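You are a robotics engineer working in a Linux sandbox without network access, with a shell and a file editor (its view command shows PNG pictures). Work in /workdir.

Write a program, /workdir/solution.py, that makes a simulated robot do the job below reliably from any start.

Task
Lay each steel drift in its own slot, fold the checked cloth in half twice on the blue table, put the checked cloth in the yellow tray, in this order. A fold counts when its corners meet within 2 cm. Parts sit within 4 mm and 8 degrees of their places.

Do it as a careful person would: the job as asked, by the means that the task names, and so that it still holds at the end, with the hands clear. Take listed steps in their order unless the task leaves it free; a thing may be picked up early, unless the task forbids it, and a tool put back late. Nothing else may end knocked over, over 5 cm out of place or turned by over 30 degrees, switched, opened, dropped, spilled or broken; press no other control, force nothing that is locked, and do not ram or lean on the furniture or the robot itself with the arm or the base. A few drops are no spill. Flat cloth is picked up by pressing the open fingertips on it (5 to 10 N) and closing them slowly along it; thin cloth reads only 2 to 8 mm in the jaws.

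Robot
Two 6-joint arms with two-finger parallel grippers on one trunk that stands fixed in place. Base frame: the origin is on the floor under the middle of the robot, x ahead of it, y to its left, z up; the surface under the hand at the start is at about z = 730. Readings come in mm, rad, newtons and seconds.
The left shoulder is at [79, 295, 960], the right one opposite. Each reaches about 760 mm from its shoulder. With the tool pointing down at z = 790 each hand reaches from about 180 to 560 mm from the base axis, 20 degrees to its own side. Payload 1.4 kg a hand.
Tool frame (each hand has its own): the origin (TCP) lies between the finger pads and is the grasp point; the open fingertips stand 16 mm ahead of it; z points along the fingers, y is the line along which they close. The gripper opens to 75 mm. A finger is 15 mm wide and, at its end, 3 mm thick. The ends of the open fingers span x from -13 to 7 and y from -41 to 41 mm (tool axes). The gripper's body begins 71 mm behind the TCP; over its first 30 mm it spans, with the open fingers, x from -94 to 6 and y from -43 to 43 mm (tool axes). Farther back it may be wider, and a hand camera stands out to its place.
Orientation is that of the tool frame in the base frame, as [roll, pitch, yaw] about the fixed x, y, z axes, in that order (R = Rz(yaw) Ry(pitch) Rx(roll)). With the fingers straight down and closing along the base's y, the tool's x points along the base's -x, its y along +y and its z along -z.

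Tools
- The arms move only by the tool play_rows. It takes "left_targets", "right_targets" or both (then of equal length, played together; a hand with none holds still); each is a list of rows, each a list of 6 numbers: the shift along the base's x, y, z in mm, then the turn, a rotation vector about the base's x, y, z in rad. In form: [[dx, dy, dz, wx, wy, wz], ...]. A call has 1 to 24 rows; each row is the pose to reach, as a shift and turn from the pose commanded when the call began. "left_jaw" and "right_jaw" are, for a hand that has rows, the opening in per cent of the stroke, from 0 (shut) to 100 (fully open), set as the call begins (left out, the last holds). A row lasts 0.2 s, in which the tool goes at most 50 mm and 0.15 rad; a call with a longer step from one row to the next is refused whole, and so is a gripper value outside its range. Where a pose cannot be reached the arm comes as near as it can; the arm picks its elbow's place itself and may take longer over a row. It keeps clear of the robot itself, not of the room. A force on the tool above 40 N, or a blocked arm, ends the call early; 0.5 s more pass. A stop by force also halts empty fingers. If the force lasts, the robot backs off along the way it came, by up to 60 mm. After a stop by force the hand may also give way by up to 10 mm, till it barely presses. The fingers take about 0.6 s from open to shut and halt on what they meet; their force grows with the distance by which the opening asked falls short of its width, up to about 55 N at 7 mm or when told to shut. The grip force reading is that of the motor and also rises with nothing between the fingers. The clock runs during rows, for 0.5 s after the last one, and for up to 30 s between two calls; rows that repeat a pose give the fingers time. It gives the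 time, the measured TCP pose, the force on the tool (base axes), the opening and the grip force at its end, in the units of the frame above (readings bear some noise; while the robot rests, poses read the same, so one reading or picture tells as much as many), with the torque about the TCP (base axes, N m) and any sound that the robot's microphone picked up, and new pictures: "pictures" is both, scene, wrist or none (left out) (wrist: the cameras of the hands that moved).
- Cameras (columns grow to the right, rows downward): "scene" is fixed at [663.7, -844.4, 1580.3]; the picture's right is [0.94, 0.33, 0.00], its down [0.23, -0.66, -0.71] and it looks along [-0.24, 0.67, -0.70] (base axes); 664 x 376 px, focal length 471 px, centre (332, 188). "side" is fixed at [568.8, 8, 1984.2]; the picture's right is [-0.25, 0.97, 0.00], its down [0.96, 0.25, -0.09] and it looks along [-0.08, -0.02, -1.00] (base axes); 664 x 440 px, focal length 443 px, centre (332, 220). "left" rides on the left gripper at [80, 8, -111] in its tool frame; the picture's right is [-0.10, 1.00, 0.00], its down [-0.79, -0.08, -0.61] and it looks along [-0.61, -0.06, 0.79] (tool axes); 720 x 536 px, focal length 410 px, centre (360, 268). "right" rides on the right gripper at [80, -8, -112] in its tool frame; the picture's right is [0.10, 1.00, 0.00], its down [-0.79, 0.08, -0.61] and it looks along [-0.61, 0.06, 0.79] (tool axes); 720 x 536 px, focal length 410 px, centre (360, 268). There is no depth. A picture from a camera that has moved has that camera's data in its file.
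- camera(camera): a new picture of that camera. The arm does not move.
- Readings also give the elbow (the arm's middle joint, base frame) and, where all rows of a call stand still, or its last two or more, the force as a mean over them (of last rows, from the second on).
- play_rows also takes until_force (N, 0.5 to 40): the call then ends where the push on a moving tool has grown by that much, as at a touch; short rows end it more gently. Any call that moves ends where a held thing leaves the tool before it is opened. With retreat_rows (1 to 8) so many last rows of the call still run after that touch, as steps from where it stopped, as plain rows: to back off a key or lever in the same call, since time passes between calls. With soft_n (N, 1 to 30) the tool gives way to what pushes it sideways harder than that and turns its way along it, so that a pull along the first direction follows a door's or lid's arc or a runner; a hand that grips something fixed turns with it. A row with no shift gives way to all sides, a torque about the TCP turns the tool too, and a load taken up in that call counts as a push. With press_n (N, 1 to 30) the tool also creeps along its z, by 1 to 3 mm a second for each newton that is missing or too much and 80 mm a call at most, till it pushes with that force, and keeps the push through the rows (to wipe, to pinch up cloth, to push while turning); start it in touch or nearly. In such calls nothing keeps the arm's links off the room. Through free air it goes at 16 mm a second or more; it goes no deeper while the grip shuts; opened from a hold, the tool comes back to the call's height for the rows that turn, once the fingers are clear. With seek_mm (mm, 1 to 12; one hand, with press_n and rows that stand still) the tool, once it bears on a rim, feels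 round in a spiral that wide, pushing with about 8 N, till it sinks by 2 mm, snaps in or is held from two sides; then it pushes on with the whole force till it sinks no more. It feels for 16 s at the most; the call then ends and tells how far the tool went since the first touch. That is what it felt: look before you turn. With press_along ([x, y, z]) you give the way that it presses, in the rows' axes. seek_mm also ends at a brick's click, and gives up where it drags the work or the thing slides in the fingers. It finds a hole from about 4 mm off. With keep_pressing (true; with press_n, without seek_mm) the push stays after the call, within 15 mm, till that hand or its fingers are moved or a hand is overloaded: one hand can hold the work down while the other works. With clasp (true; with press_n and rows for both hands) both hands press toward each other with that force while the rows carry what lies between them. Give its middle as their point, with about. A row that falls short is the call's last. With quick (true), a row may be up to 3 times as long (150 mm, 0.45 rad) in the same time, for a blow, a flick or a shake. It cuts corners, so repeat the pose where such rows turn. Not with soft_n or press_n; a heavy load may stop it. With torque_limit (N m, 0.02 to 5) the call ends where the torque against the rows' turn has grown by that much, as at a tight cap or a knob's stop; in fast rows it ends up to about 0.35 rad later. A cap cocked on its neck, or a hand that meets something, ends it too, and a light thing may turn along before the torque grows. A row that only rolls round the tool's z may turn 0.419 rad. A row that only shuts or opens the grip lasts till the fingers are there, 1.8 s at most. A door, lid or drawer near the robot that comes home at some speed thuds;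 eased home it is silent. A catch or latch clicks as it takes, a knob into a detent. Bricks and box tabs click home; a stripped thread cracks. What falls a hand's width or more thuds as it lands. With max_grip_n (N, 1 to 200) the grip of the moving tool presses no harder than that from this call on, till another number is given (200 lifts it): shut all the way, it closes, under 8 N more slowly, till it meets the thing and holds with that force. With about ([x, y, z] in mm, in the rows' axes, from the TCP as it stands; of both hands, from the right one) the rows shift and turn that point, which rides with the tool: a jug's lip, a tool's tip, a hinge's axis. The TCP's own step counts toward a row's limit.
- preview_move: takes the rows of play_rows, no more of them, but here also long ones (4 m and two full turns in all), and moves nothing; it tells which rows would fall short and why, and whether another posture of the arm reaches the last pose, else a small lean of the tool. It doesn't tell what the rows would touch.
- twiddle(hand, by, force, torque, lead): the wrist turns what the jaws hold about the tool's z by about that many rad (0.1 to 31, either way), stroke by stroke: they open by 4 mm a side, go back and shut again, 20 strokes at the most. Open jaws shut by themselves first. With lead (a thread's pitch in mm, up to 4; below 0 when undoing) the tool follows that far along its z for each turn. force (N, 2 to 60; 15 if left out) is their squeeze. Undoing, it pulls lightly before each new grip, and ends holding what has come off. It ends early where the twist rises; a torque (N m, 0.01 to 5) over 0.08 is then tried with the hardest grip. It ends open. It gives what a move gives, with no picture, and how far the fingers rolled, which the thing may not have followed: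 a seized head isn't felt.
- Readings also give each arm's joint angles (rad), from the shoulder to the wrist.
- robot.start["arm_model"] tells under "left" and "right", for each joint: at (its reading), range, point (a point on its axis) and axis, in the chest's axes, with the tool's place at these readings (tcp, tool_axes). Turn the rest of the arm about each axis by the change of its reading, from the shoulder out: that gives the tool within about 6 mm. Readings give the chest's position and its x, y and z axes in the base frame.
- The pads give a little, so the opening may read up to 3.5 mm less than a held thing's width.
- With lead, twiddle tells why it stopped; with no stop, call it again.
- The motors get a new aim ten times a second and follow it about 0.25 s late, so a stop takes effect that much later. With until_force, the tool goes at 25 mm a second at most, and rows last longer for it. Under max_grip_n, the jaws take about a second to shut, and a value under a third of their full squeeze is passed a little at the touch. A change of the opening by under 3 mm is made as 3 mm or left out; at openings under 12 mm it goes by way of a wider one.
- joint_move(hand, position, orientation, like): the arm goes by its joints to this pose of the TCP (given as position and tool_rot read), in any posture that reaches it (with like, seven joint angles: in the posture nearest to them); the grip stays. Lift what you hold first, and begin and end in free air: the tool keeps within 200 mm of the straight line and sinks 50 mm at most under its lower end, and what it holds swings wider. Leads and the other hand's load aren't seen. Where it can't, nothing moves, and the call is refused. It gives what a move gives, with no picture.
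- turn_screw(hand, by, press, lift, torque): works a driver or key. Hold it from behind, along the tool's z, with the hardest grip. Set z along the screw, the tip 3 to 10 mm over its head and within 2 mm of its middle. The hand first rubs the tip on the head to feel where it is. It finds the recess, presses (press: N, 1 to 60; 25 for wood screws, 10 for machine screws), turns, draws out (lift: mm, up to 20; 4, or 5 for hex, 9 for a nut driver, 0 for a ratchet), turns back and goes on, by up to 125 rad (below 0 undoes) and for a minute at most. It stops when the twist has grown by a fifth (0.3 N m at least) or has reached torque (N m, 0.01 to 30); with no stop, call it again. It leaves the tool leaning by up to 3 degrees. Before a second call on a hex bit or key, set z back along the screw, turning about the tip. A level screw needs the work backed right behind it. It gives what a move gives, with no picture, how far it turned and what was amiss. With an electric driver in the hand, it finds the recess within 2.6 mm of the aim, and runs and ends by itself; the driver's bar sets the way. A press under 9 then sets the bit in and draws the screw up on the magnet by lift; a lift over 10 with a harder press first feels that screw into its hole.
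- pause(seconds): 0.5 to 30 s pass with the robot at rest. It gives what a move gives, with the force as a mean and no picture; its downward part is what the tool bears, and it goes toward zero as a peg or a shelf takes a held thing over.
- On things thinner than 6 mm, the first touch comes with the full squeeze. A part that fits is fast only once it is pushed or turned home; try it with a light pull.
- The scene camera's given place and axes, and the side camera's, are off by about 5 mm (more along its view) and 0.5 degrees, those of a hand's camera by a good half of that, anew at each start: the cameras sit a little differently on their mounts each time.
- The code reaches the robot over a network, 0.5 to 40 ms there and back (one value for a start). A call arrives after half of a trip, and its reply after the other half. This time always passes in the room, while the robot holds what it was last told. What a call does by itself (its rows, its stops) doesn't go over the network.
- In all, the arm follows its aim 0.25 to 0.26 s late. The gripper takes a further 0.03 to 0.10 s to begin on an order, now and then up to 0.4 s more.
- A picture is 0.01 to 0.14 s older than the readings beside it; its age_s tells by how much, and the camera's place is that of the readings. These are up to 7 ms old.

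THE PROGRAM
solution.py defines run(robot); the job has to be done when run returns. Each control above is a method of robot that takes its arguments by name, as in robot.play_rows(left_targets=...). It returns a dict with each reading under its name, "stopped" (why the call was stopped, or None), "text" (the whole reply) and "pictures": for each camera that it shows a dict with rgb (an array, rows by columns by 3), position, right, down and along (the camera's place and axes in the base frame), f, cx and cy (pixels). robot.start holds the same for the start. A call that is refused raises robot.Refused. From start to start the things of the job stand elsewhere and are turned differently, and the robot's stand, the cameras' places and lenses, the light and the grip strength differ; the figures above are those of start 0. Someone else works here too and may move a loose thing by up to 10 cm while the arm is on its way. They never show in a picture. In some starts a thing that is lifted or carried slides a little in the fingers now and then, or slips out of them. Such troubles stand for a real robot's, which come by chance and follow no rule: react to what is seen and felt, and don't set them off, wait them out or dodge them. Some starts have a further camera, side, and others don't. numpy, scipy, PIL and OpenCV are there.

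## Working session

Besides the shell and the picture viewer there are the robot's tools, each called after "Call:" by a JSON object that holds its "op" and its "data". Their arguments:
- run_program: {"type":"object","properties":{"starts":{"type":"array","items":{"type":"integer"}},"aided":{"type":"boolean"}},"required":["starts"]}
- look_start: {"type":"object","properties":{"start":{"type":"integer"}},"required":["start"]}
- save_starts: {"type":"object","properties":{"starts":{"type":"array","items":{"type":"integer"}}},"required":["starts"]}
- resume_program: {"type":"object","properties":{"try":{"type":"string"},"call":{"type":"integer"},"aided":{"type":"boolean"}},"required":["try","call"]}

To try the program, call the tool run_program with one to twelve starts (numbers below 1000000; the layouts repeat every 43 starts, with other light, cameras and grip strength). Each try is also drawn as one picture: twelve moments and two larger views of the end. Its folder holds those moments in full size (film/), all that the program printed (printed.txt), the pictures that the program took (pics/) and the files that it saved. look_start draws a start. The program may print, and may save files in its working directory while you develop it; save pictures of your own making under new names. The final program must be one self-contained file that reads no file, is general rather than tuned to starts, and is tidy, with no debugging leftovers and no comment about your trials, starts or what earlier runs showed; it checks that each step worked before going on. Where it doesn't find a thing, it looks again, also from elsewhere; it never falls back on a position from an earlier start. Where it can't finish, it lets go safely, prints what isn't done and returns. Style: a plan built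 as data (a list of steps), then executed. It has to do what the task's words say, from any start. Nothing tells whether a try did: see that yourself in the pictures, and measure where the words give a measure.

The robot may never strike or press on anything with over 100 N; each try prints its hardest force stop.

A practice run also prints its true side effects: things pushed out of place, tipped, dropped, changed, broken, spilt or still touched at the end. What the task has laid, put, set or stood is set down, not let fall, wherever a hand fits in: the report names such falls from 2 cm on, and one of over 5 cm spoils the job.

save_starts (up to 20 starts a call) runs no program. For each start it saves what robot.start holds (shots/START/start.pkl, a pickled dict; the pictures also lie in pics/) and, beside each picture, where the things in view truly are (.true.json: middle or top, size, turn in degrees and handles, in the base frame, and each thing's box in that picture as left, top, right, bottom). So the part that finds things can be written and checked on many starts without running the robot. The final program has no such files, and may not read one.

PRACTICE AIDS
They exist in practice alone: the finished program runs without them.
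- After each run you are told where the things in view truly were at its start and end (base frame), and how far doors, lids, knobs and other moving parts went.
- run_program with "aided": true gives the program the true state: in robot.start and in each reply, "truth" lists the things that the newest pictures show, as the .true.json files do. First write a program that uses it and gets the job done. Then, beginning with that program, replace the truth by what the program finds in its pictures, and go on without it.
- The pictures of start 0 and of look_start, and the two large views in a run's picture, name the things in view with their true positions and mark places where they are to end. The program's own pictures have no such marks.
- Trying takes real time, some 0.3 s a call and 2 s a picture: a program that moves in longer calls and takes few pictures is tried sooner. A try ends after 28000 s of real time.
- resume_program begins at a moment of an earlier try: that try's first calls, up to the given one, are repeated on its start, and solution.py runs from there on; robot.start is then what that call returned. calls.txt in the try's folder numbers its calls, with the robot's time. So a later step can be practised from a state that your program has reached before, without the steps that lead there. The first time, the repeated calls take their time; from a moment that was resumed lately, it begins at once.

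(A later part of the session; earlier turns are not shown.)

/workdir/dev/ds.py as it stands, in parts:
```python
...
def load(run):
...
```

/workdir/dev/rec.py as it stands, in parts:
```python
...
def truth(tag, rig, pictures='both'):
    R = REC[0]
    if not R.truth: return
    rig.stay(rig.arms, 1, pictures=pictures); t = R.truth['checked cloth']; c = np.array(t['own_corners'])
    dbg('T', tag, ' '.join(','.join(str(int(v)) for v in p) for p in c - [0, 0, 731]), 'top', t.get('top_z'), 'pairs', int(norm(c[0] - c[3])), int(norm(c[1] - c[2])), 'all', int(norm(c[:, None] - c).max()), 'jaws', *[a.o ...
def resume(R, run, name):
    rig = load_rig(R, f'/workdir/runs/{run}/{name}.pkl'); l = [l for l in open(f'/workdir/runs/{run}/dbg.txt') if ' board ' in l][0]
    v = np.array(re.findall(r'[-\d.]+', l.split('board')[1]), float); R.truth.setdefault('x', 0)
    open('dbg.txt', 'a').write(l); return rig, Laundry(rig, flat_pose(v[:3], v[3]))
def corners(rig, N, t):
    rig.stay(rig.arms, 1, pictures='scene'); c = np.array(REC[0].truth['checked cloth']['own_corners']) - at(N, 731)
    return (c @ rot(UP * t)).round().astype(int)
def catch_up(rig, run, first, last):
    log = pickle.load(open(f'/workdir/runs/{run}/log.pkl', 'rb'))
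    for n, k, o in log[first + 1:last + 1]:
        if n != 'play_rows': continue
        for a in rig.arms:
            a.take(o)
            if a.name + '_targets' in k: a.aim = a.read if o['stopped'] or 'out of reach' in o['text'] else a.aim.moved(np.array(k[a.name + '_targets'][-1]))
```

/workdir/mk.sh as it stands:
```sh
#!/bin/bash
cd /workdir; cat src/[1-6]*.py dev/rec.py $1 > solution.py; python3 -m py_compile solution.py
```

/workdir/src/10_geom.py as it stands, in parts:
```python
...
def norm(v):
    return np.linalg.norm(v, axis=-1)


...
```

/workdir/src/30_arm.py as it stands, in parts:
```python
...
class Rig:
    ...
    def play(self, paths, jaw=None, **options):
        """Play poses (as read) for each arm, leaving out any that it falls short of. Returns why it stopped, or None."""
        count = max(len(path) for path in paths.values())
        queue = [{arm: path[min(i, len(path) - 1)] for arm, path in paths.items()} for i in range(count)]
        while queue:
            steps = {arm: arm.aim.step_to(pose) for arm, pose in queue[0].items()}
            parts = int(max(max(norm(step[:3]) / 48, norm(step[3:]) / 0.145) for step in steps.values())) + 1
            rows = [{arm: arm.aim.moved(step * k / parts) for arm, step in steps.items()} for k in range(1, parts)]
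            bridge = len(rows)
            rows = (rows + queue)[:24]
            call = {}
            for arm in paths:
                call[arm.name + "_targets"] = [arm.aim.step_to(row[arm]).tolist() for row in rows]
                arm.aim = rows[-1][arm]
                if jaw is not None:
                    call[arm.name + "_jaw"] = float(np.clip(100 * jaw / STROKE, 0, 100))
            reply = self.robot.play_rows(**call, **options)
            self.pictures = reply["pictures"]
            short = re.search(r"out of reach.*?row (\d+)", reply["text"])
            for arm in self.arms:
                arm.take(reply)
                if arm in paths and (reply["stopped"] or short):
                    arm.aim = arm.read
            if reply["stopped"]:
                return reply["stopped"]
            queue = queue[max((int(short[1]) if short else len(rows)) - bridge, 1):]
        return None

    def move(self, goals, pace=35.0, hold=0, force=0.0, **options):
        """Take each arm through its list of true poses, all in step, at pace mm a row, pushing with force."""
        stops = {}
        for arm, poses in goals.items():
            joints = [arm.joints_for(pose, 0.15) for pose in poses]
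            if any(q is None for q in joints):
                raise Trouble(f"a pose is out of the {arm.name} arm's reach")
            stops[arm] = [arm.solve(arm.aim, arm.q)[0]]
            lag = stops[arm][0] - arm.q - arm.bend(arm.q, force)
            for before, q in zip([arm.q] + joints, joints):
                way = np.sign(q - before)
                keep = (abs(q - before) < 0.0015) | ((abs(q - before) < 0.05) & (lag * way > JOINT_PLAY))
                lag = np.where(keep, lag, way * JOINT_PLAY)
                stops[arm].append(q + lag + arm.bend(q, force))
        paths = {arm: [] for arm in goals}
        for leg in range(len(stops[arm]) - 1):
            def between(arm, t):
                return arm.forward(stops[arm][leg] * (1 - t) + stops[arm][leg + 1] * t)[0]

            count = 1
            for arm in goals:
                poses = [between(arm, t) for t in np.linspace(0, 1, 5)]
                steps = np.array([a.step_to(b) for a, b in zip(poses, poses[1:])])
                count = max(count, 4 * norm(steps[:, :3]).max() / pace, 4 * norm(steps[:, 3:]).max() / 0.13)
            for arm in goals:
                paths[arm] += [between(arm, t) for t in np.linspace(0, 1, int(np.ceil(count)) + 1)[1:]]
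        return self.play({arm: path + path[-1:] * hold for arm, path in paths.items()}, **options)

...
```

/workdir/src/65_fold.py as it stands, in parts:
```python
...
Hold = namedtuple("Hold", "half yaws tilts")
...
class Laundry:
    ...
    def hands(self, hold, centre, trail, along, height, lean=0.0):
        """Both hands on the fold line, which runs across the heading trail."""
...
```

Call:
{"op": "resume_program", "data": {"try": "025_start14", "call": 153, "aided": true}}

```text
start 14: the program ran to its end; ended at 287 s after 30 calls; force stops 0; side effects: wiper is still touched; picture: runs/030_start14/film.png
truly, at the start (base frame, mm): long drift middle [292.0, 326.0, 738.0], turned -84.0 degrees; medium drift middle [240.0, 157.0, 738.0], turned -91.0 degrees; short drift middle [402.0, 254.0, 738.0], turned -83.0 degrees; stubby drift middle [400.0, 408.0, 738.0], turned 25.0 degrees; tiny drift middle [241.0, 299.0, 738.0], turned 101.0 degrees; checked cloth middle [441.0, -49.0, 731.0], its own corners [[266.0, 87.0, 731.0], [308.0, -225.0, 731.0], [619.0, -184.0, 731.0], [579.0, 128.0, 731.0]], 100% lying open; blue table top [495.0, 35.0, 730.0], turned -90.0 degrees; yellow tray top [374.0, -344.0, 734.0], turned -95.0 degrees; yellow tray middle [374.0, -344.0, 745.0], turned -95.0 degrees
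truly, at the end (base frame, mm): long drift middle [529.0, 385.0, 754.0], turned 0.0 degrees; medium drift middle [529.0, 337.0, 754.0], turned 0.0 degrees; short drift middle [529.0, 290.0, 754.0], turned -1.0 degrees; stubby drift middle [529.0, 242.0, 754.0], turned 0.0 degrees; tiny drift middle [529.0, 193.0, 754.0], turned 0.0 degrees; checked cloth middle [455.0, 24.0, 826.0], its own corners [[304.0, 81.0, 760.0], [577.0, -78.0, 761.0], [590.0, -61.0, 764.0], [327.0, 114.0, 763.0]], 19% lying open; blue table top [495.0, 35.0, 730.0], turned -90.0 degrees; yellow tray top [374.0, -344.0, 734.0], turned -95.0 degrees; yellow tray middle [374.0, -344.0, 745.0], turned -95.0 degrees
3 (105, 168) s [ 83  89 104 123] z [29 31 38 33]
6 (100, 145) s [ 96  87  99 124] z [ 4  2  8 10]
9 (90, 135) s [111  81 104 124] z [0 0 0 4]
12 (75, 125) s [ 72  64 103 125] z [0 0 0 0]
15 (55, 110) s [ 73  58  79 134] z [0 0 0 0]
18 (20, 80) s [ 73  56  79 127] z [0 0 0 0]
21 (-58, 16) s [38 35 76 82] z [0 0 0 0]
24 (-20, 65) s [44 37 78 87] z [0 0 0 0]
27 (20, 120) s [38 23 77 83] z [0 0 0 0]
30 (40, 168) s [19 14 37 57] z [29 30 33 32]
```

```bash
cd /workdir && python3 - <<'E'
import pickle,cv2,numpy as np
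log=pickle.load(open('/workdir/runs/030_start14/log.pkl','rb'))
ims=[cv2.resize(log[i][2]['pictures']['left']['rgb'][0:330,130:530,::-1],None,fx=.8,fy=.8,interpolation=cv2.INTER_AREA) for i in range(3,31,3)]
cv2.imwrite('dev/m1.png',np.vstack([np.hstack(ims[:5]),np.hstack(ims[5:])]))
E
```

```text
(no output)
```

View /workdir/dev/m1.png

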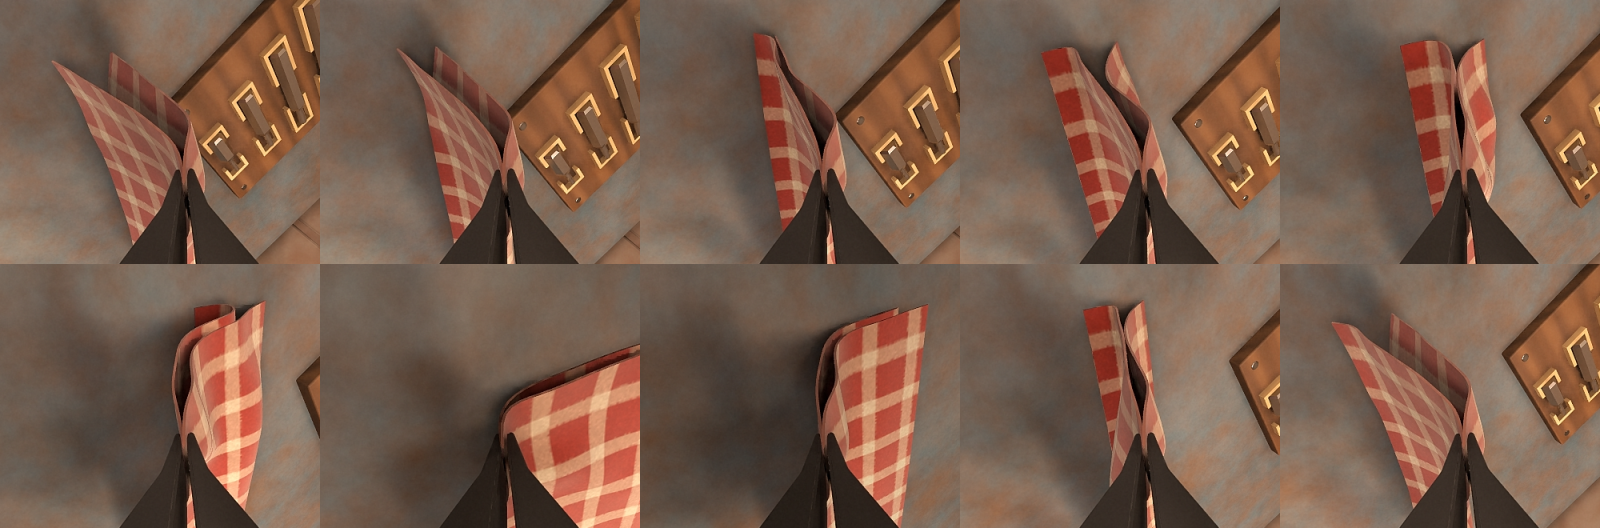

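```bash
cd /workdir && python3 - <<'E'
p='src/30_arm.py'; s=open(p).read()
s=s.replace("""            parts = int(max(max(norm(step[:3]) / 48, norm(step[3:]) / 0.145) for step in steps.values())) + 1
""","""            longest = max(max(norm(step[:3]) / 48, norm(step[3:]) / 0.145) for step in steps.values())
            parts = int(longest / (3 if options.get("quick") else 1)) + 1
""")
open(p,'w').write(s)
E
cat > dev/e18.py <<'E'
def go(R):
    rig, C = resume(R, '025_start14', 'rig2'); catch_up(rig, '025_start14', 140, 153); N = np.array([430, -10]); t = np.radians(60)
    P = dict(old=[(105, 168), (100, 135), (65, 120), (-5, 60)],
             q0=[(105, 160), (10, 110), (-40, 45)],
             q1=[(20, 168), (105, 160), (30, 110), (-30, 55)],
             q2=[(10, 168), (105, 165), (105, 150), (30, 100), (-30, 55)],
             q3=[(-20, 168), (105, 165), (90, 110), (20, 80), (-30, 50)],
             q4=[(100, 168), (20, 168), (20, 168), (105, 165), (50, 110), (-30, 55)])
    for name in ['q0', 'old', 'q1', 'old', 'q2', 'old', 'q3', 'old', 'q4', 'old']:
      try:
        h = Hold(132, [-np.pi / 2] * 2, (.1, .25)); rows = [C.hands(h, N, t, *row, .45) for row in P[name] + [(-58, 16), (-78, 12)]]
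        C.go(rows[:1], pace=15, hold=3); a = corners(rig, N, t); t0 = R.last['time_s']
        C.go(rows[1:], **(dict(pace=15) if name == 'old' else dict(pace=145, quick=True))); dt = R.last['time_s'] - t0; b = corners(rig, N, t)
        print(R.n, name, len(R.log[-2][1]['left_targets']), round(dt, 1), 'hang s', a[:, 0], 'z', a[:, 2], 'laid', b[:, 0], 'd', (b[3] - b[0])[:2], (b[2] - b[1])[:2], R.truth['checked cloth']['lies_open'])
        C.go([C.hands(h, N, t, *row) for row in [(-20, 65, .45), (40, 165, .45)]], pace=15)
      except Trouble as e: print(e)
E
./mk.sh dev/e18.py
```

```text
(no output)
```

Call:
{"op": "resume_program", "data": {"try": "025_start14", "call": 153, "aided": true}}

```text
start 14: the program ran to its end; ended at 365 s after 51 calls; force stops 0; side effects: wiper is still touched; picture: runs/031_start14/film.png
truly, at the start (base frame, mm): long drift middle [292.0, 326.0, 738.0], turned -84.0 degrees; medium drift middle [240.0, 157.0, 738.0], turned -91.0 degrees; short drift middle [402.0, 254.0, 738.0], turned -83.0 degrees; stubby drift middle [400.0, 408.0, 738.0], turned 25.0 degrees; tiny drift middle [241.0, 299.0, 738.0], turned 101.0 degrees; checked cloth middle [441.0, -49.0, 731.0], its own corners [[266.0, 87.0, 731.0], [308.0, -225.0, 731.0], [619.0, -184.0, 731.0], [579.0, 128.0, 731.0]], 100% lying open; blue table top [495.0, 35.0, 730.0], turned -90.0 degrees; yellow tray top [374.0, -344.0, 734.0], turned -95.0 degrees; yellow tray middle [374.0, -344.0, 745.0], turned -95.0 degrees
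truly, at the end (base frame, mm): long drift middle [529.0, 385.0, 754.0], turned 0.0 degrees; medium drift middle [529.0, 337.0, 754.0], turned 0.0 degrees; short drift middle [529.0, 290.0, 754.0], turned -1.0 degrees; stubby drift middle [529.0, 242.0, 754.0], turned 0.0 degrees; tiny drift middle [529.0, 193.0, 754.0], turned 0.0 degrees; checked cloth middle [456.0, 24.0, 818.0], its own corners [[310.0, 94.0, 753.0], [581.0, -67.0, 749.0], [592.0, -58.0, 753.0], [336.0, 127.0, 759.0]], 19% lying open; blue table top [495.0, 35.0, 730.0], turned -90.0 degrees; yellow tray top [374.0, -344.0, 734.0], turned -95.0 degrees; yellow tray middle [374.0, -344.0, 745.0], turned -95.0 degrees
4 q0 5 1.7 hang s [ 78  86  95 120] z [21 13 19 24] laid [60 54 55 62] d [ 2 -3] [ 1 -3] 0.5
9 old 20 4.6 hang s [103 108 111 126] z [28 32 37 32] laid [60 55 57 62] d [ 2 -2] [ 2 -3] 0.5
  REACH 13
15 q1 2 2.7 hang s [-6  8 17 34] z [29 26 33 31] laid [21 54 55 63] d [42  0] [ 1 -3] 0.5
20 old 22 5.0 hang s [ 82  94 100 124] z [28 25 31 30] laid [19 14 56 61] d [42 -1] [42 -7] 0.5
25 q2 7 2.1 hang s [-13 -17   9  24] z [28 25 27 30] laid [58 55 56 60] d [ 2 -3] [ 1 -4] 0.5
30 old 20 4.6 hang s [ 83  83  97 125] z [27 24 28 30] laid [18 14 55 60] d [42 -2] [41 -8] 0.5
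35 q3 8 2.3 hang s [-42 -49 -23  -8] z [28 23 25 30] laid [19 15 57 61] d [42 -2] [42 -6] 0.5
40 old 22 5.1 hang s [ 79  73  96 122] z [30 28 29 32] laid [19 14 54 61] d [42 -2] [40 -6] 0.5
45 q4 8 2.2 hang s [ 77  72  93 117] z [28 27 29 30] laid [20 57 56 62] d [42 -3] [-1 -5] 0.49
50 old 21 4.8 hang s [ 84  93  98 125] z [28 21 29 30] laid [17 16 54 62] d [45 -4] [38 -9] 0.51
```

```bash
cd /workdir && python3 - <<'E'
p='src/30_arm.py'; s=open(p).read()
s=s.replace("4 * norm(steps[:, 3:]).max() / 0.13)","4 * norm(steps[:, 3:]).max() / max(0.13, pace / 380))")
open(p,'w').write(s)
E
cat > dev/e18.py <<'E'
def go(R):
    rig, C = resume(R, '025_start14', 'rig2'); catch_up(rig, '025_start14', 140, 153); N = np.array([435, -3]); t = np.radians(60)
    P = dict(A=[(100, 165), (0, 120), (-55, 50)], B=[(100, 160), (-15, 110), (-70, 35)], C=[(100, 155), (20, 125), (-50, 70)], D=[(100, 160), (10, 110), (-40, 45)],
             E=[(100, 160), (30, 95), (-40, 45)], F=[(10, 168), (100, 165), (100, 158), (10, 110), (-45, 50)], G=[(100, 150), (-10, 130), (-50, 60)])
    h = Hold(132, [-np.pi / 2] * 2, (.1, .25)); res = {}
    for name in 'ABCDEFG' * 3:
      try:
        C.go([C.hands(h, N, t, *row, .45) for row in [(50, 168), (50, 70), (50, 168)]], pace=15)
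        rows = [C.hands(h, N, t, *row, .45) for row in P[name] + [(-78, 12)]]
        C.go(rows[:1], pace=15, hold=3); a = corners(rig, N, t)
        C.go(rows[1:], pace=145, quick=True); b = corners(rig, N, t)
        res.setdefault(name, []).append(f"{a[0, 0]},{a[1, 0]} -> {b[3, 0]}: {(b[3] - b[0])[0]},{(b[2] - b[1])[0]}")
        C.go([C.hands(h, N, t, *row) for row in [(-20, 65, .45), (40, 165, .45)]], pace=15)
      except Trouble as e: print(e)
    for k in res: print(k, ' | '.join(res[k]))
E
./mk.sh dev/e18.py
```

```text
(no output)
```

Call:
{"op": "resume_program", "data": {"try": "025_start14", "call": 153, "aided": true}}

```text
start 14: the program ran to its end; ended at 522 s after 126 calls; force stops 0; side effects: wiper is still touched; picture: runs/032_start14/film.png
truly, at the start (base frame, mm): long drift middle [292.0, 326.0, 738.0], turned -84.0 degrees; medium drift middle [240.0, 157.0, 738.0], turned -91.0 degrees; short drift middle [402.0, 254.0, 738.0], turned -83.0 degrees; stubby drift middle [400.0, 408.0, 738.0], turned 25.0 degrees; tiny drift middle [241.0, 299.0, 738.0], turned 101.0 degrees; checked cloth middle [441.0, -49.0, 731.0], its own corners [[266.0, 87.0, 731.0], [308.0, -225.0, 731.0], [619.0, -184.0, 731.0], [579.0, 128.0, 731.0]], 100% lying open; blue table top [495.0, 35.0, 730.0], turned -90.0 degrees; yellow tray top [374.0, -344.0, 734.0], turned -95.0 degrees; yellow tray middle [374.0, -344.0, 745.0], turned -95.0 degrees
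truly, at the end (base frame, mm): long drift middle [529.0, 385.0, 754.0], turned 0.0 degrees; medium drift middle [529.0, 337.0, 754.0], turned 0.0 degrees; short drift middle [529.0, 290.0, 754.0], turned -1.0 degrees; stubby drift middle [529.0, 242.0, 754.0], turned 0.0 degrees; tiny drift middle [529.0, 193.0, 754.0], turned 0.0 degrees; checked cloth middle [467.0, 31.0, 823.0], its own corners [[322.0, 103.0, 757.0], [577.0, -61.0, 765.0], [612.0, -38.0, 757.0], [328.0, 106.0, 756.0]], 18% lying open; blue table top [495.0, 35.0, 730.0], turned -90.0 degrees; yellow tray top [374.0, -344.0, 734.0], turned -95.0 degrees; yellow tray middle [374.0, -344.0, 745.0], turned -95.0 degrees
A 75,78 -> 59: 4,1 | 79,76 -> 61: 6,25 | 83,72 -> 59: 8,57
B 75,74 -> 59: 4,0 | 82,77 -> 59: 4,31 | 88,71 -> 58: 5,58
C 74,72 -> 57: 2,32 | 82,73 -> 57: 3,36 | 86,71 -> 55: 3,56
D 75,63 -> 60: 44,42 | 84,73 -> 63: 5,40 | 89,72 -> 61: 7,19
E 73,64 -> 61: 41,41 | 84,77 -> 62: 43,40 | 90,77 -> 58: 4,43
F -15,-22 -> 56: 3,1 | -9,-14 -> 59: 5,58 | 1,-16 -> 58: 3,58
G 82,75 -> 53: 3,32 | 84,72 -> 55: 3,58 | 93,70 -> 56: 3,59
```

```bash
cd /workdir; ls; wc -l src/*.py dev/rec.py; cat mk.sh; cat src/10_geom.py; cat src/30_arm.py
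```

```text
__pycache__
dev
mk.sh
pics
runs
shots
solution.py
src
start0
  230 src/10_geom.py
  124 src/20_table.py
  347 src/30_arm.py
   37 src/40_survey.py
  180 src/50_board.py
  311 src/55_drifts.py
   72 src/60_cloth.py
  139 src/65_fold.py
   74 dev/rec.py
 1514 total
#!/bin/bash
cd /workdir; cat src/[1-6]*.py dev/rec.py $1 > solution.py; python3 -m py_compile solution.py
import copy
import itertools
import re
from collections import namedtuple

import cv2
import numpy as np
from scipy.ndimage import gaussian_filter1d
from scipy.optimize import least_squares
from scipy.spatial.transform import Rotation

TABLE = 730.0
UP = np.array([0.0, 0.0, 1.0])


class Trouble(Exception):
    """A step cannot be finished."""


# ---------------------------------------------------------------- geometry

def rot(vector):
    return cv2.Rodrigues(np.asarray(vector, float))[0]


def rotvec(matrix):
    return Rotation.from_matrix(matrix).as_rotvec()


def norm(v):
    return np.linalg.norm(v, axis=-1)


def unit(v):
    return np.asarray(v, float) / (norm(v)[..., None] + 1e-12)


def heading(v):
    return np.arctan2(v[1], v[0])


def toward(angle):
    return np.array([np.cos(angle), np.sin(angle)])


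def wrap(angle, period=2 * np.pi):
    return (angle + period / 2) % period - period / 2


def at(xy, z):
    return np.array([xy[0], xy[1], z], float)


class Pose:
    """A frame: origin p and axes in the columns of R."""

    def __init__(self, p, R):
        self.p, self.R = np.array(p, float), np.array(R, float)

    def __call__(self, points):
        return np.asarray(points, float) @ self.R.T + self.p

    def __mul__(self, other):
        return Pose(self(other.p), self.R @ other.R)

    def inv(self):
        return Pose(-self.R.T @ self.p, self.R.T)

    def moved(self, step):
        """Shifted by step[:3] and turned by step[3:], both in the outer axes."""
        return Pose(self.p + step[:3], rot(step[3:]) @ self.R)

    def shifted(self, shift):
        return Pose(self.p + shift, self.R)

    def step_to(self, other):
        return np.r_[other.p - self.p, rotvec(other.R @ self.R.T)]

    @property
    def yaw(self):
        return heading(self.R[:, 0])


def flat_pose(p, yaw):
    return Pose(p, rot(UP * yaw))


# ---------------------------------------------------------------- pictures

def blur(image, sigma):
    return cv2.GaussianBlur(image, (0, 0), sigma)


def masked_blur(image, weight, sigma):
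    return blur(image * weight, sigma) / (blur(weight, sigma) + 1e-4)


def disk(radius):
    return cv2.getStructuringElement(cv2.MORPH_ELLIPSE, (2 * radius + 1,) * 2)


def sample(image, uv, border=cv2.BORDER_CONSTANT):
    uv = np.asarray(uv, np.float32)
    out = cv2.remap(image, uv.reshape(len(uv), -1, 2), None, cv2.INTER_LINEAR, borderMode=border)
    return out.reshape(uv.shape[:-1] + image.shape[2:])


def fill(mask, uv, value=1):
    """Paint the convex hull of image points."""
    hull = cv2.convexHull(np.clip(uv * 8, -3e4, 3e4).astype(np.int32).reshape(-1, 2))
    cv2.fillConvexPoly(mask, hull, value, shift=3)
    return mask


class View:
    """A picture with its pinhole camera."""

    def __init__(self, picture):
        u, _, vt = np.linalg.svd(np.array([picture[k] for k in ("right", "down", "along")], float).T)
        self.pose = Pose(picture["position"], u @ vt)
        self.f = picture["f"]
        self.centre = np.array([picture["cx"], picture["cy"]]) - 0.5
        self.rgb = np.asarray(picture["rgb"])[..., :3]
        self.log = np.log(blur(self.rgb.astype(np.float32), 0.7) + 8)
        self.hidden = self.blank()

    def blank(self):
        return np.zeros(self.rgb.shape[:2], np.uint8)

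    def seen_from(self, pose):
        view = copy.copy(self)
        view.pose = pose
        return view

    def project(self, points):
        q = (np.asarray(points, float) - self.pose.p) @ self.pose.R
        return self.f * q[..., :2] / np.maximum(q[..., 2:], 5.0) + self.centre

    def hit(self, uv, z):
        """Where the rays through these pixels meet the level plane at height z."""
        uv = np.asarray(uv, float)
        ray = np.concatenate([(uv - self.centre) / self.f, np.ones(uv.shape[:-1] + (1,))], -1) @ self.pose.R.T
        return self.pose.p + ray * (z - self.pose.p[2]) / np.minimum(ray[..., 2:], -1e-3)

    def shows(self, points, hidden=None):
        free = (self.hidden if hidden is None else hidden) == 0
        return sample(free.astype(np.float32), self.project(points)) > 0.99


# ---------------------------------------------------------------- fitting models to edges

def pieces(a, b, length):
    """The line from a to b, cut into pieces of about this length."""
    t = np.linspace(0, 1, max(1, round(norm(np.subtract(b, a)) / length)) + 1)[:, None]
    points = np.asarray(a) * (1 - t) + np.asarray(b) * t
    return np.stack([points[:-1], points[1:]], 1)


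def normals(segments):
    along = unit(segments[:, 1] - segments[:, 0])
    return np.c_[-along[:, 1], along[:, 0]]


def edge_strength(view, segments, polarity, reach):
    """Contrast (0 to 1) across each segment, at half-pixel offsets along its normal."""
    offsets = np.arange(-2 * reach - 2, 2 * reach + 3) / 2
    t = np.linspace(0.1, 0.9, 7)[None, :, None]
    line = segments[:, None, 0] * (1 - t) + segments[:, None, 1] * t
    uv = line[:, :, None] + offsets[None, None, :, None] * normals(segments)[:, None, None]
    profile = sample(view.log, uv, cv2.BORDER_REPLICATE).mean(1)
    slope = profile[:, 4:] - profile[:, :-4]
    contrast = np.sqrt((slope ** 2).mean(2))
    contrast[slope.mean(2) * polarity[:, None] < 0] = 0
    return contrast / (contrast + 0.08)


def fit_edges(view, outline, place, sigma, rounds=3, search=1.0):
    """Fit a model's edges to a picture.

    outline(x) gives the visible edge pieces and their polarity, place(x, pieces) their pixels;
    x starts at zero with standard deviations sigma. Returns x, its covariance, and the pieces
    with the contrast found on each.
    """
    rng = np.random.default_rng(0)
    sigma = np.asarray(sigma, float)
    x = np.zeros(len(sigma))
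    for turn in range(rounds + 1):
        edges, polarity = outline(x * sigma)
        if len(edges) < 4:
            return x * sigma, np.diag(sigma ** 2), edges, np.zeros(len(edges))
        segments = place(x * sigma, edges)
        n = normals(segments)
        jac = np.stack([((place((x + 0.01 * e) * sigma, edges) - segments).mean(1) * n).sum(1) / 0.01
                        for e in np.eye(len(x))], 1)
        spread = search * 0.35 ** turn if turn < rounds else 0.0
        width = spread * np.median(norm(jac))
        reach = int(np.clip(3 * spread * np.percentile(norm(jac), 90), 4, 60))
        strength = edge_strength(view, segments, polarity, reach)
        weight = np.clip(norm(segments[:, 1] - segments[:, 0]) / 14, 0, 1.5)
        rows = np.arange(len(edges))

        def index(offset):
            return np.clip(np.rint(2 * (offset + reach)).astype(int), 0, 4 * reach)

        step, cloud = np.zeros(len(x)), np.eye(len(x)) * spread ** 2
        for k in range(9 if width > 0.5 else 0):
            soft = gaussian_filter1d(strength ** 2, max(1.0, 0.5 * width * 0.7 ** k), axis=1)
            trials = step + rng.standard_normal((500 if k else 3000, len(x))) @ np.linalg.cholesky(cloud).T
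            trials[0] = step
            score = soft[rows, index(trials @ jac.T)] @ weight - 0.1 * ((x + trials) ** 2).sum(1)
            best = trials[np.argsort(-score)[:25]]
            step = best[0]
            cloud = 1.3 * (best - step).T @ (best - step) / 25 + 1e-9 * np.eye(len(x))
        offsets = np.arange(-2 * reach, 2 * reach + 1) / 2
        for window in (1.5, 1.2, 1.0, 1.0):
            near = np.exp(-0.5 * ((offsets - (jac @ step)[:, None]) / window) ** 2)
            contrast = 0.08 * strength / (1 - strength)
            peak = np.clip((contrast * near).argmax(1), 1, 4 * reach - 1)
            for _ in range(2):
                peak = np.clip(peak + np.sign(contrast[rows, peak + 1] - contrast[rows, peak - 1]).astype(int)
                               * (contrast[rows, peak] < np.maximum(contrast[rows, peak + 1], contrast[rows, peak - 1])),
                               1, 4 * reach - 1)
            a, b, c = (contrast[rows, peak + i] for i in (-1, 0, 1))
            target = offsets[peak] + 0.5 * np.clip((c - a) / (2 * np.maximum(2 * b - a - c, 1e-6)), -1, 1)
            trust = 8 * weight * strength[rows, peak] ** 2 / (1 + ((target - jac @ step) / window) ** 2) ** 2
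            information = jac.T @ (jac * trust[:, None]) + np.eye(len(x))
            step = np.linalg.solve(information, jac.T @ (trust * target) - x)
        x = x + step
    found = strength[rows, index(jac @ step)]
    return x * sigma, np.linalg.inv(information) * np.outer(sigma, sigma), edges, found


# ---------------------------------------------------------------- the arms

STROKE = 75.0
TIP = np.array([0.0, 0.0, 16.0])
FINGER = np.array([[-49.3, 1.89, -34.87], [-5.2, -0.4, 15.4], [5.42, 0.43, 15.76], [6.21, 2.39, 15.83],
                   [6.49, 7.14, -11.96], [7.23, 23.52, -52.97], [4.9, 23.6, -61.3]])
HAND = np.array([[x, y, z] for y in (-1, 1) for x, y, z in (
    (0, 42 * y, 16), (5, 55 * y, -58), (-94, 46 * y, -71), (-94, 46 * y, -110), (100, 32 * y, -100),
    (100, 32 * y, -135), (-85, 38 * y, -200), (-5, 38 * y, -200))])
JOINTS = [0, 1, 3, 4, 5, 6]
JOINT_PLAY = np.array([0.003, 0.011, 0.006, 0.004, 0.004, 0.004])
JOINT_STIFFNESS = np.array([75.0, 75.0, 75.0, 15.0, 15.0, 15.0]) * 1000


def hand_pose(p, yaw=0.0, tilt=0.0):
    """Fingers down, closing across the heading yaw, their tips swung along it by tilt."""
    return Pose(p, rot(UP * yaw) @ rot([0, -tilt, 0]) @ np.diag([-1.0, 1.0, -1.0]))


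def tips_at(p, yaw=0.0, tilt=0.0):
    pose = hand_pose(p, yaw, tilt)
    return pose.shifted(-pose.R @ TIP)


def finger(side, opening):
    return (FINGER + [0, opening / 2, 0]) * [1, side, 1]


def cross_matrix(v):
    return np.array([[0, -v[2], v[1]], [v[2], 0, -v[0]], [-v[1], v[0], 0]])


class Arm:
    """One arm. Its poses are true ones, in the table's frame: the readings are corrected
    by a model of the joints' errors that is learnt from the hand camera's pictures."""

    def __init__(self, name, start):
        self.name, self.side = name, 1 if name == "left" else -1
        model = start["arm_model"][name]
        chest = Pose(start["chest position"], np.array(start["chest axes"]).T)
        self.rest, self.limits = np.array(model["at"])[JOINTS], np.array(model["range"])[JOINTS].T
        self.points, self.axes = chest(model["point"])[JOINTS], unit(np.array(model["axis"])[JOINTS] @ chest.R.T)
        u, _, vt = np.linalg.svd(np.array(model["tool_axes"]).T)
        self.tool = chest * Pose(model["tcp"], u @ vt)
        self.fixes, self.finger_fits, self.load = [], [], 0.0
        self.learn()
        self.take(start)
        self.aim = self.read
        self.drawn_mount = self.mount = self.read.inv() * View(start["pictures"][name]).pose

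    def take(self, reply):
        self.read = Pose(reply[self.name + "_position"],
                         Rotation.from_euler("xyz", reply[self.name + "_tool_rot"]).as_matrix())
        self.q = self.solve(self.read, np.array(reply[self.name + "_joint angles"])[JOINTS])[0]
        self.opening = reply[self.name + "_gripper_width"]
        self.force = np.array(reply[self.name + "_ft_force"])

    def forward(self, q):
        """The tool's pose as it would be read, and its Jacobian."""
        link, points, axes = Pose(np.zeros(3), np.eye(3)), [], []
        for point, axis, angle in zip(self.points, self.axes, q - self.rest):
            points.append(link(point))
            axes.append(link.R @ axis)
            turn = rot(axis * angle)
            link = link * Pose(point - turn @ point, turn)
        tool = link * self.tool
        return tool, np.vstack([np.cross(axes, tool.p - points).T, np.transpose(axes)])

    def solve(self, pose, q, correct=False):
        scale = np.array([1, 1, 1, 200, 200, 200])
        for _ in range(25):
            tool, jac = self.forward(q)
            miss = (tool.moved(self.error(q)) if correct else tool).step_to(pose) * scale
            if norm(miss) < 0.03:
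                break
            jac = jac * scale[:, None]
            step = np.linalg.solve(jac.T @ jac + 30 * np.eye(6), jac.T @ miss)
            q = q + step * min(1, 0.5 / abs(step).max())
            q[2] = max(q[2], 0.1)
        return q, norm(miss)

    def joints_for(self, pose, bend=0.3):
        """Joint readings that truly give this pose, or None if it is out of reach."""
        swing = heading(pose.p - self.points[0])
        twist = wrap(swing - heading(pose.R[:, 1]) + np.pi / 2)
        guess = np.array([-self.side * swing, 0.7, 1.3, 1.1, np.pi / 2, -self.side * twist])
        q, miss = self.solve(pose, guess, True)
        inside = (q > self.limits[0] + 0.05).all() and (q < self.limits[1] - 0.05).all()
        return q if miss < 1 and inside and q[2] > bend and self.clear_of_body(self.forward(q)[0]) else None

    def clear_of_body(self, read):
        """Whether camera and gripper keep off the arm's own foot and the beam that it stands on."""
        camera = [80, 8 * self.side, -111]
        x, y, z = read([camera] + [[0, across, back] for across in (-38, 38) for back in (10, -50, -110)]).T
        beam = np.hypot(np.maximum(x - 160, 0), np.maximum(abs(z - 815) - 20, 0))
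        foot = np.hypot(x - self.points[0][0], y - self.points[0][1]) - 65 + np.maximum(z - 1000, 0)
        return min(beam.min(), foot.min()) > 34

    def bend(self, q, force):
        """How much farther the soft joints must be told to go for the tool to push with this force."""
        return self.forward(q)[1][:3].T @ (force + UP * self.load) / JOINT_STIFFNESS

    def error_terms(self, q):
        """Unit causes of error: those that hold everywhere, and those near this posture only."""
        tool, jac = self.forward(q)
        frame = np.eye(6)
        frame[:3, 3:] = -cross_matrix(tool.p - [500, 0, TABLE])
        growth = np.r_[tool.p - [500, 0, TABLE], 0, 0, 0][:, None]
        return np.hstack([0.04 * jac, 0.04 * jac * jac[2] / 500, frame * [12, 12, 3, 0.006, 0.006, 0.012],
                          0.01 * growth, np.kron(np.diag([2, 0.006]), tool.R)]), 0.003 * jac

    @staticmethod
    def nearness(a, b):
        return np.exp(-((a[:, None] - b[None]) ** 2).sum(2) / 0.6)

    def learn(self):
        """Fit the errors to the pictures so far, as a Gaussian process."""
        fixes = self.fixes[:8] + self.fixes[8:][-24:]
        self.known = np.array([q for q, _, _ in fixes]).reshape(-1, 6)
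        self.wide, self.near = np.zeros((0, 25)), np.zeros((0, 6))
        errors, noise = np.zeros((len(fixes), 6)), np.zeros((6 * len(fixes),) * 2)
        for i, (q, camera, covariance) in enumerate(fixes):
            wide, near = self.error_terms(q)
            self.wide, self.near = np.vstack([self.wide, wide]), np.vstack([self.near, near])
            tool = camera * self.mount.inv()
            errors[i] = self.forward(q)[0].step_to(tool)
            lever = np.eye(6)
            lever[:3, 3:] = -cross_matrix(tool.p - camera.p)
            noise[6 * i:6 * i + 6, 6 * i:6 * i + 6] = (4 * lever @ covariance @ lever.T
                                                       + np.diag([0.4] * 3 + [0.0015] * 3) ** 2)
        local = np.kron(self.nearness(self.known, self.known), np.ones((6, 6))) * (self.near @ self.near.T)
        self.weights = np.linalg.solve(self.wide @ self.wide.T + local + noise, errors.ravel())

    def error(self, q):
        wide, near = self.error_terms(q)
        local = np.repeat(self.nearness(q[None], self.known)[0], 6) * self.weights
        return wide @ (self.wide.T @ self.weights) + near @ (self.near.T @ local)

    @property
    def pose(self):
        return self.read.moved(self.error(self.q))

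    def view(self, picture):
        """This hand's picture, with the gripper marked as hidden."""
        view = View(picture).seen_from(self.mount)
        for side in (-1, 1):
            fill(view.hidden, view.project(np.vstack([finger(side, self.opening),
                                                      [[-45, side * (self.opening / 2 + 30), -62]]])))
        fill(view.hidden, view.project([[x, y, z] for x, z in ((7, -66), (-60, -37), (7, -100))
                                        for y in (-75, 75)]))
        view.hidden = cv2.dilate(view.hidden, disk(4))
        return view.seen_from(self.pose * self.mount)

    def find_mount(self, view):
        """Find how the camera sits on the hand, from the outline of the open fingers."""
        edges, polarity = [], []
        for side in (-1, 1):
            corners = finger(side, self.opening)
            for a, b, count in zip(corners, corners[1:], (4, 1, 1, 3, 4)):
                edges += list(pieces(a, b, norm(b - a) / count))
                polarity += [-side] * count
        edges = np.array(edges)

        def mount(x):
            return self.drawn_mount * Pose(x[:3], rot(x[3:]))

        step, _, _, found = fit_edges(view, lambda x: (edges, np.array(polarity)),
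                                      lambda x, e: view.seen_from(mount(x)).project(e),
                                      [2.5, 2.5, 6] + [0.005] * 3)
        if np.percentile(found, 25) > 0.4:
            self.finger_fits.append(step)
            self.mount = mount(np.median(self.finger_fits, axis=0))


class Rig:
    """The robot: moves its arms in true coordinates and takes located pictures."""

    def __init__(self, robot):
        self.robot = robot
        self.left, self.right = self.arms = [Arm(name, robot.start) for name in ("left", "right")]
        self.table, self.pictures = None, {}

    def play(self, paths, jaw=None, **options):
        """Play poses (as read) for each arm, leaving out any that it falls short of. Returns why it stopped, or None."""
        count = max(len(path) for path in paths.values())
        queue = [{arm: path[min(i, len(path) - 1)] for arm, path in paths.items()} for i in range(count)]
        while queue:
            steps = {arm: arm.aim.step_to(pose) for arm, pose in queue[0].items()}
            longest = max(max(norm(step[:3]) / 48, norm(step[3:]) / 0.145) for step in steps.values())
            parts = int(longest / (3 if options.get("quick") else 1)) + 1
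            rows = [{arm: arm.aim.moved(step * k / parts) for arm, step in steps.items()} for k in range(1, parts)]
            bridge = len(rows)
            rows = (rows + queue)[:24]
            call = {}
            for arm in paths:
                call[arm.name + "_targets"] = [arm.aim.step_to(row[arm]).tolist() for row in rows]
                arm.aim = rows[-1][arm]
                if jaw is not None:
                    call[arm.name + "_jaw"] = float(np.clip(100 * jaw / STROKE, 0, 100))
            reply = self.robot.play_rows(**call, **options)
            self.pictures = reply["pictures"]
            short = re.search(r"out of reach.*?row (\d+)", reply["text"])
            for arm in self.arms:
                arm.take(reply)
                if arm in paths and (reply["stopped"] or short):
                    arm.aim = arm.read
            if reply["stopped"]:
                return reply["stopped"]
            queue = queue[max((int(short[1]) if short else len(rows)) - bridge, 1):]
        return None

    def move(self, goals, pace=35.0, hold=0, force=0.0, **options):
        """Take each arm through its list of true poses, all in step, at pace mm a row, pushing with force."""
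        stops = {}
        for arm, poses in goals.items():
            joints = [arm.joints_for(pose, 0.15) for pose in poses]
            if any(q is None for q in joints):
                raise Trouble(f"a pose is out of the {arm.name} arm's reach")
            stops[arm] = [arm.solve(arm.aim, arm.q)[0]]
            lag = stops[arm][0] - arm.q - arm.bend(arm.q, force)
            for before, q in zip([arm.q] + joints, joints):
                way = np.sign(q - before)
                keep = (abs(q - before) < 0.0015) | ((abs(q - before) < 0.05) & (lag * way > JOINT_PLAY))
                lag = np.where(keep, lag, way * JOINT_PLAY)
                stops[arm].append(q + lag + arm.bend(q, force))
        paths = {arm: [] for arm in goals}
        for leg in range(len(stops[arm]) - 1):
            def between(arm, t):
                return arm.forward(stops[arm][leg] * (1 - t) + stops[arm][leg + 1] * t)[0]

            count = 1
            for arm in goals:
                poses = [between(arm, t) for t in np.linspace(0, 1, 5)]
                steps = np.array([a.step_to(b) for a, b in zip(poses, poses[1:])])
                count = max(count, 4 * norm(steps[:, :3]).max() / pace, 4 * norm(steps[:, 3:]).max() / max(0.13, pace / 380))
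            for arm in goals:
                paths[arm] += [between(arm, t) for t in np.linspace(0, 1, int(np.ceil(count)) + 1)[1:]]
        return self.play({arm: path + path[-1:] * hold for arm, path in paths.items()}, **options)

    def press(self, goals, force, rows=4, **options):
        """Push with this force (a vector) at these poses."""
        paths = {}
        for arm, pose in goals.items():
            q = arm.joints_for(pose, 0.15)
            if q is None:
                raise Trouble(f"a pose is out of the {arm.name} arm's reach")
            friction = JOINT_PLAY * np.clip((arm.bend(q, force) - arm.bend(q, 0)) / 0.01, -1, 1)
            start, end = arm.solve(arm.aim, arm.q)[0], q + arm.bend(q, force) + friction
            paths[arm] = [arm.forward(start + (end - start) * t)[0] for t in np.arange(1, rows + 1) / rows]
        return self.play({arm: path + path[-1:] for arm, path in paths.items()}, **options)

    def overhang(self, pose):
        """How far the hand at this pose is too near the far wall and the left one."""
        return np.maximum(pose(HAND)[:, :2].max(0) - self.table.far_corner + [22, 18], 0)

    def reaches(self, arm, *poses, bend=0.55):
        return all(not self.overhang(pose).any() and arm.joints_for(pose, bend) is not None for pose in poses)

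    def way(self, arm, start, goal):
        """Poses from start to goal that keep the fingers near the straight line and the hand off the walls."""
        a, b = arm.solve(start, arm.q, True)[0], arm.joints_for(goal, 0.15)
        if b is None:
            raise Trouble(f"a pose is out of the {arm.name} arm's reach")
        poses = []
        for t in np.linspace(0, 1, int(max(norm(goal.p - start.p) / 60, abs(b - a).max() / 0.35)) + 2)[1:-1]:
            q = a + (b - a) * t
            swung = arm.forward(q)[0].moved(arm.error(q))
            straight = Pose(start.p + (goal.p - start.p) * t, swung.R)
            choices = [straight, Pose(at(swung.p, straight.p[2]), swung.R)]
            choices += [straight.shifted([out, 0, 0]) for out in (20, 40, 60, 90)]
            choices = [pose.shifted(-at(self.overhang(pose), 0)) for pose in choices]
            poses += [pose for pose in choices if arm.joints_for(pose, 0.2) is not None][:1]
        return poses + [goal]

    def travel(self, arm, *stops, **options):
        poses = [arm.pose]
        for stop in stops:
            poses += self.way(arm, poses[-1], stop)
        return self.move({arm: poses[1:]}, **options)

    def settle(self, goals, within=1.0, tries=3):
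        """Work against the joints' friction till each arm is at its goal."""
        for _ in range(tries):
            misses = {arm: arm.pose.step_to(goal) for arm, goal in goals.items()}
            off = {arm: [goals[arm]] for arm, miss in misses.items()
                   if norm(miss[:3]) > within or norm(miss[3:]) > 0.01 * within}
            if not off:
                return
            self.move(off, hold=1)

    def stay(self, arms, rows, **options):
        return self.play({arm: [arm.aim] * rows for arm in arms}, **options)

    def put_down(self, arm):
        """Lower whatever this hand holds till it rests, let go and rise."""
        if 1 < arm.opening < 25:
            depth = max(arm.pose(TIP)[2] - TABLE - 2, 1)
            self.play({arm: [arm.aim.shifted(-UP * down) for down in np.linspace(0, depth, int(depth / 10) + 2)[1:]]},
                      until_force=12)
            arm.load = 0.0
            self.stay([arm], 4, jaw=35)
            self.play({arm: [arm.aim.shifted(UP * rise) for rise in (15, 35, 60)]})

    def park(self, *arms):
        self.move({arm: [hand_pose([250, arm.side * 340, 930])] for arm in arms})

    def scene(self):
        view = View(self.robot.camera(camera="scene")["pictures"]["scene"])
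        return view.seen_from(self.table.eye) if self.table else view

    def snap(self, arm):
        self.stay([arm], 1, pictures="wrist")
        return arm.view(self.pictures[arm.name])

    def look(self, arm):
        """A picture of this hand's camera, located against the table where that shows."""
        view = self.snap(arm)
        if arm.opening > 70 and len(arm.finger_fits) < 5:
            arm.find_mount(view)
            view = arm.view(self.pictures[arm.name])
        return self.place(arm, arm.q, view)

    def look_at(self, arm, target, focus, yaws=(0.0, -0.5, 0.5, -1.0, 1.0)):
        """Look with the target at the point focus of the tool's frame. None if no such pose is in reach."""
        for tilts in ((0.1, 0.0, 0.2, -0.1), (0.3, -0.2, 0.4, -0.3, 0.5)):
            for yaw in yaws:
                for tilt in tilts:
                    pose = hand_pose(target, yaw, tilt)
                    pose = pose.shifted(-pose.R @ focus)
                    if self.reaches(arm, pose):
                        self.travel(arm, pose, jaw=STROKE)
                        return self.look(arm)
        return None

    def place(self, arm, q, view):
        rough = len(arm.fixes) < 3
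        fix = self.table.locate(view, [30] * 3 + [0.08] * 3 if rough else [6] * 3 + [0.02] * 3)
        if rough and fix and fix.agreement < 0.9:
            fix = self.table.locate(view.seen_from(fix.pose), [30] * 3 + [0.08] * 3)
        view.fix = fix if fix and fix.agreement > 0.82 else None
        if view.fix:
            arm.fixes.append((q, fix.pose, fix.covariance))
            arm.learn()
            view.pose = arm.forward(q)[0].moved(arm.error(q)) * arm.mount
        return view
```

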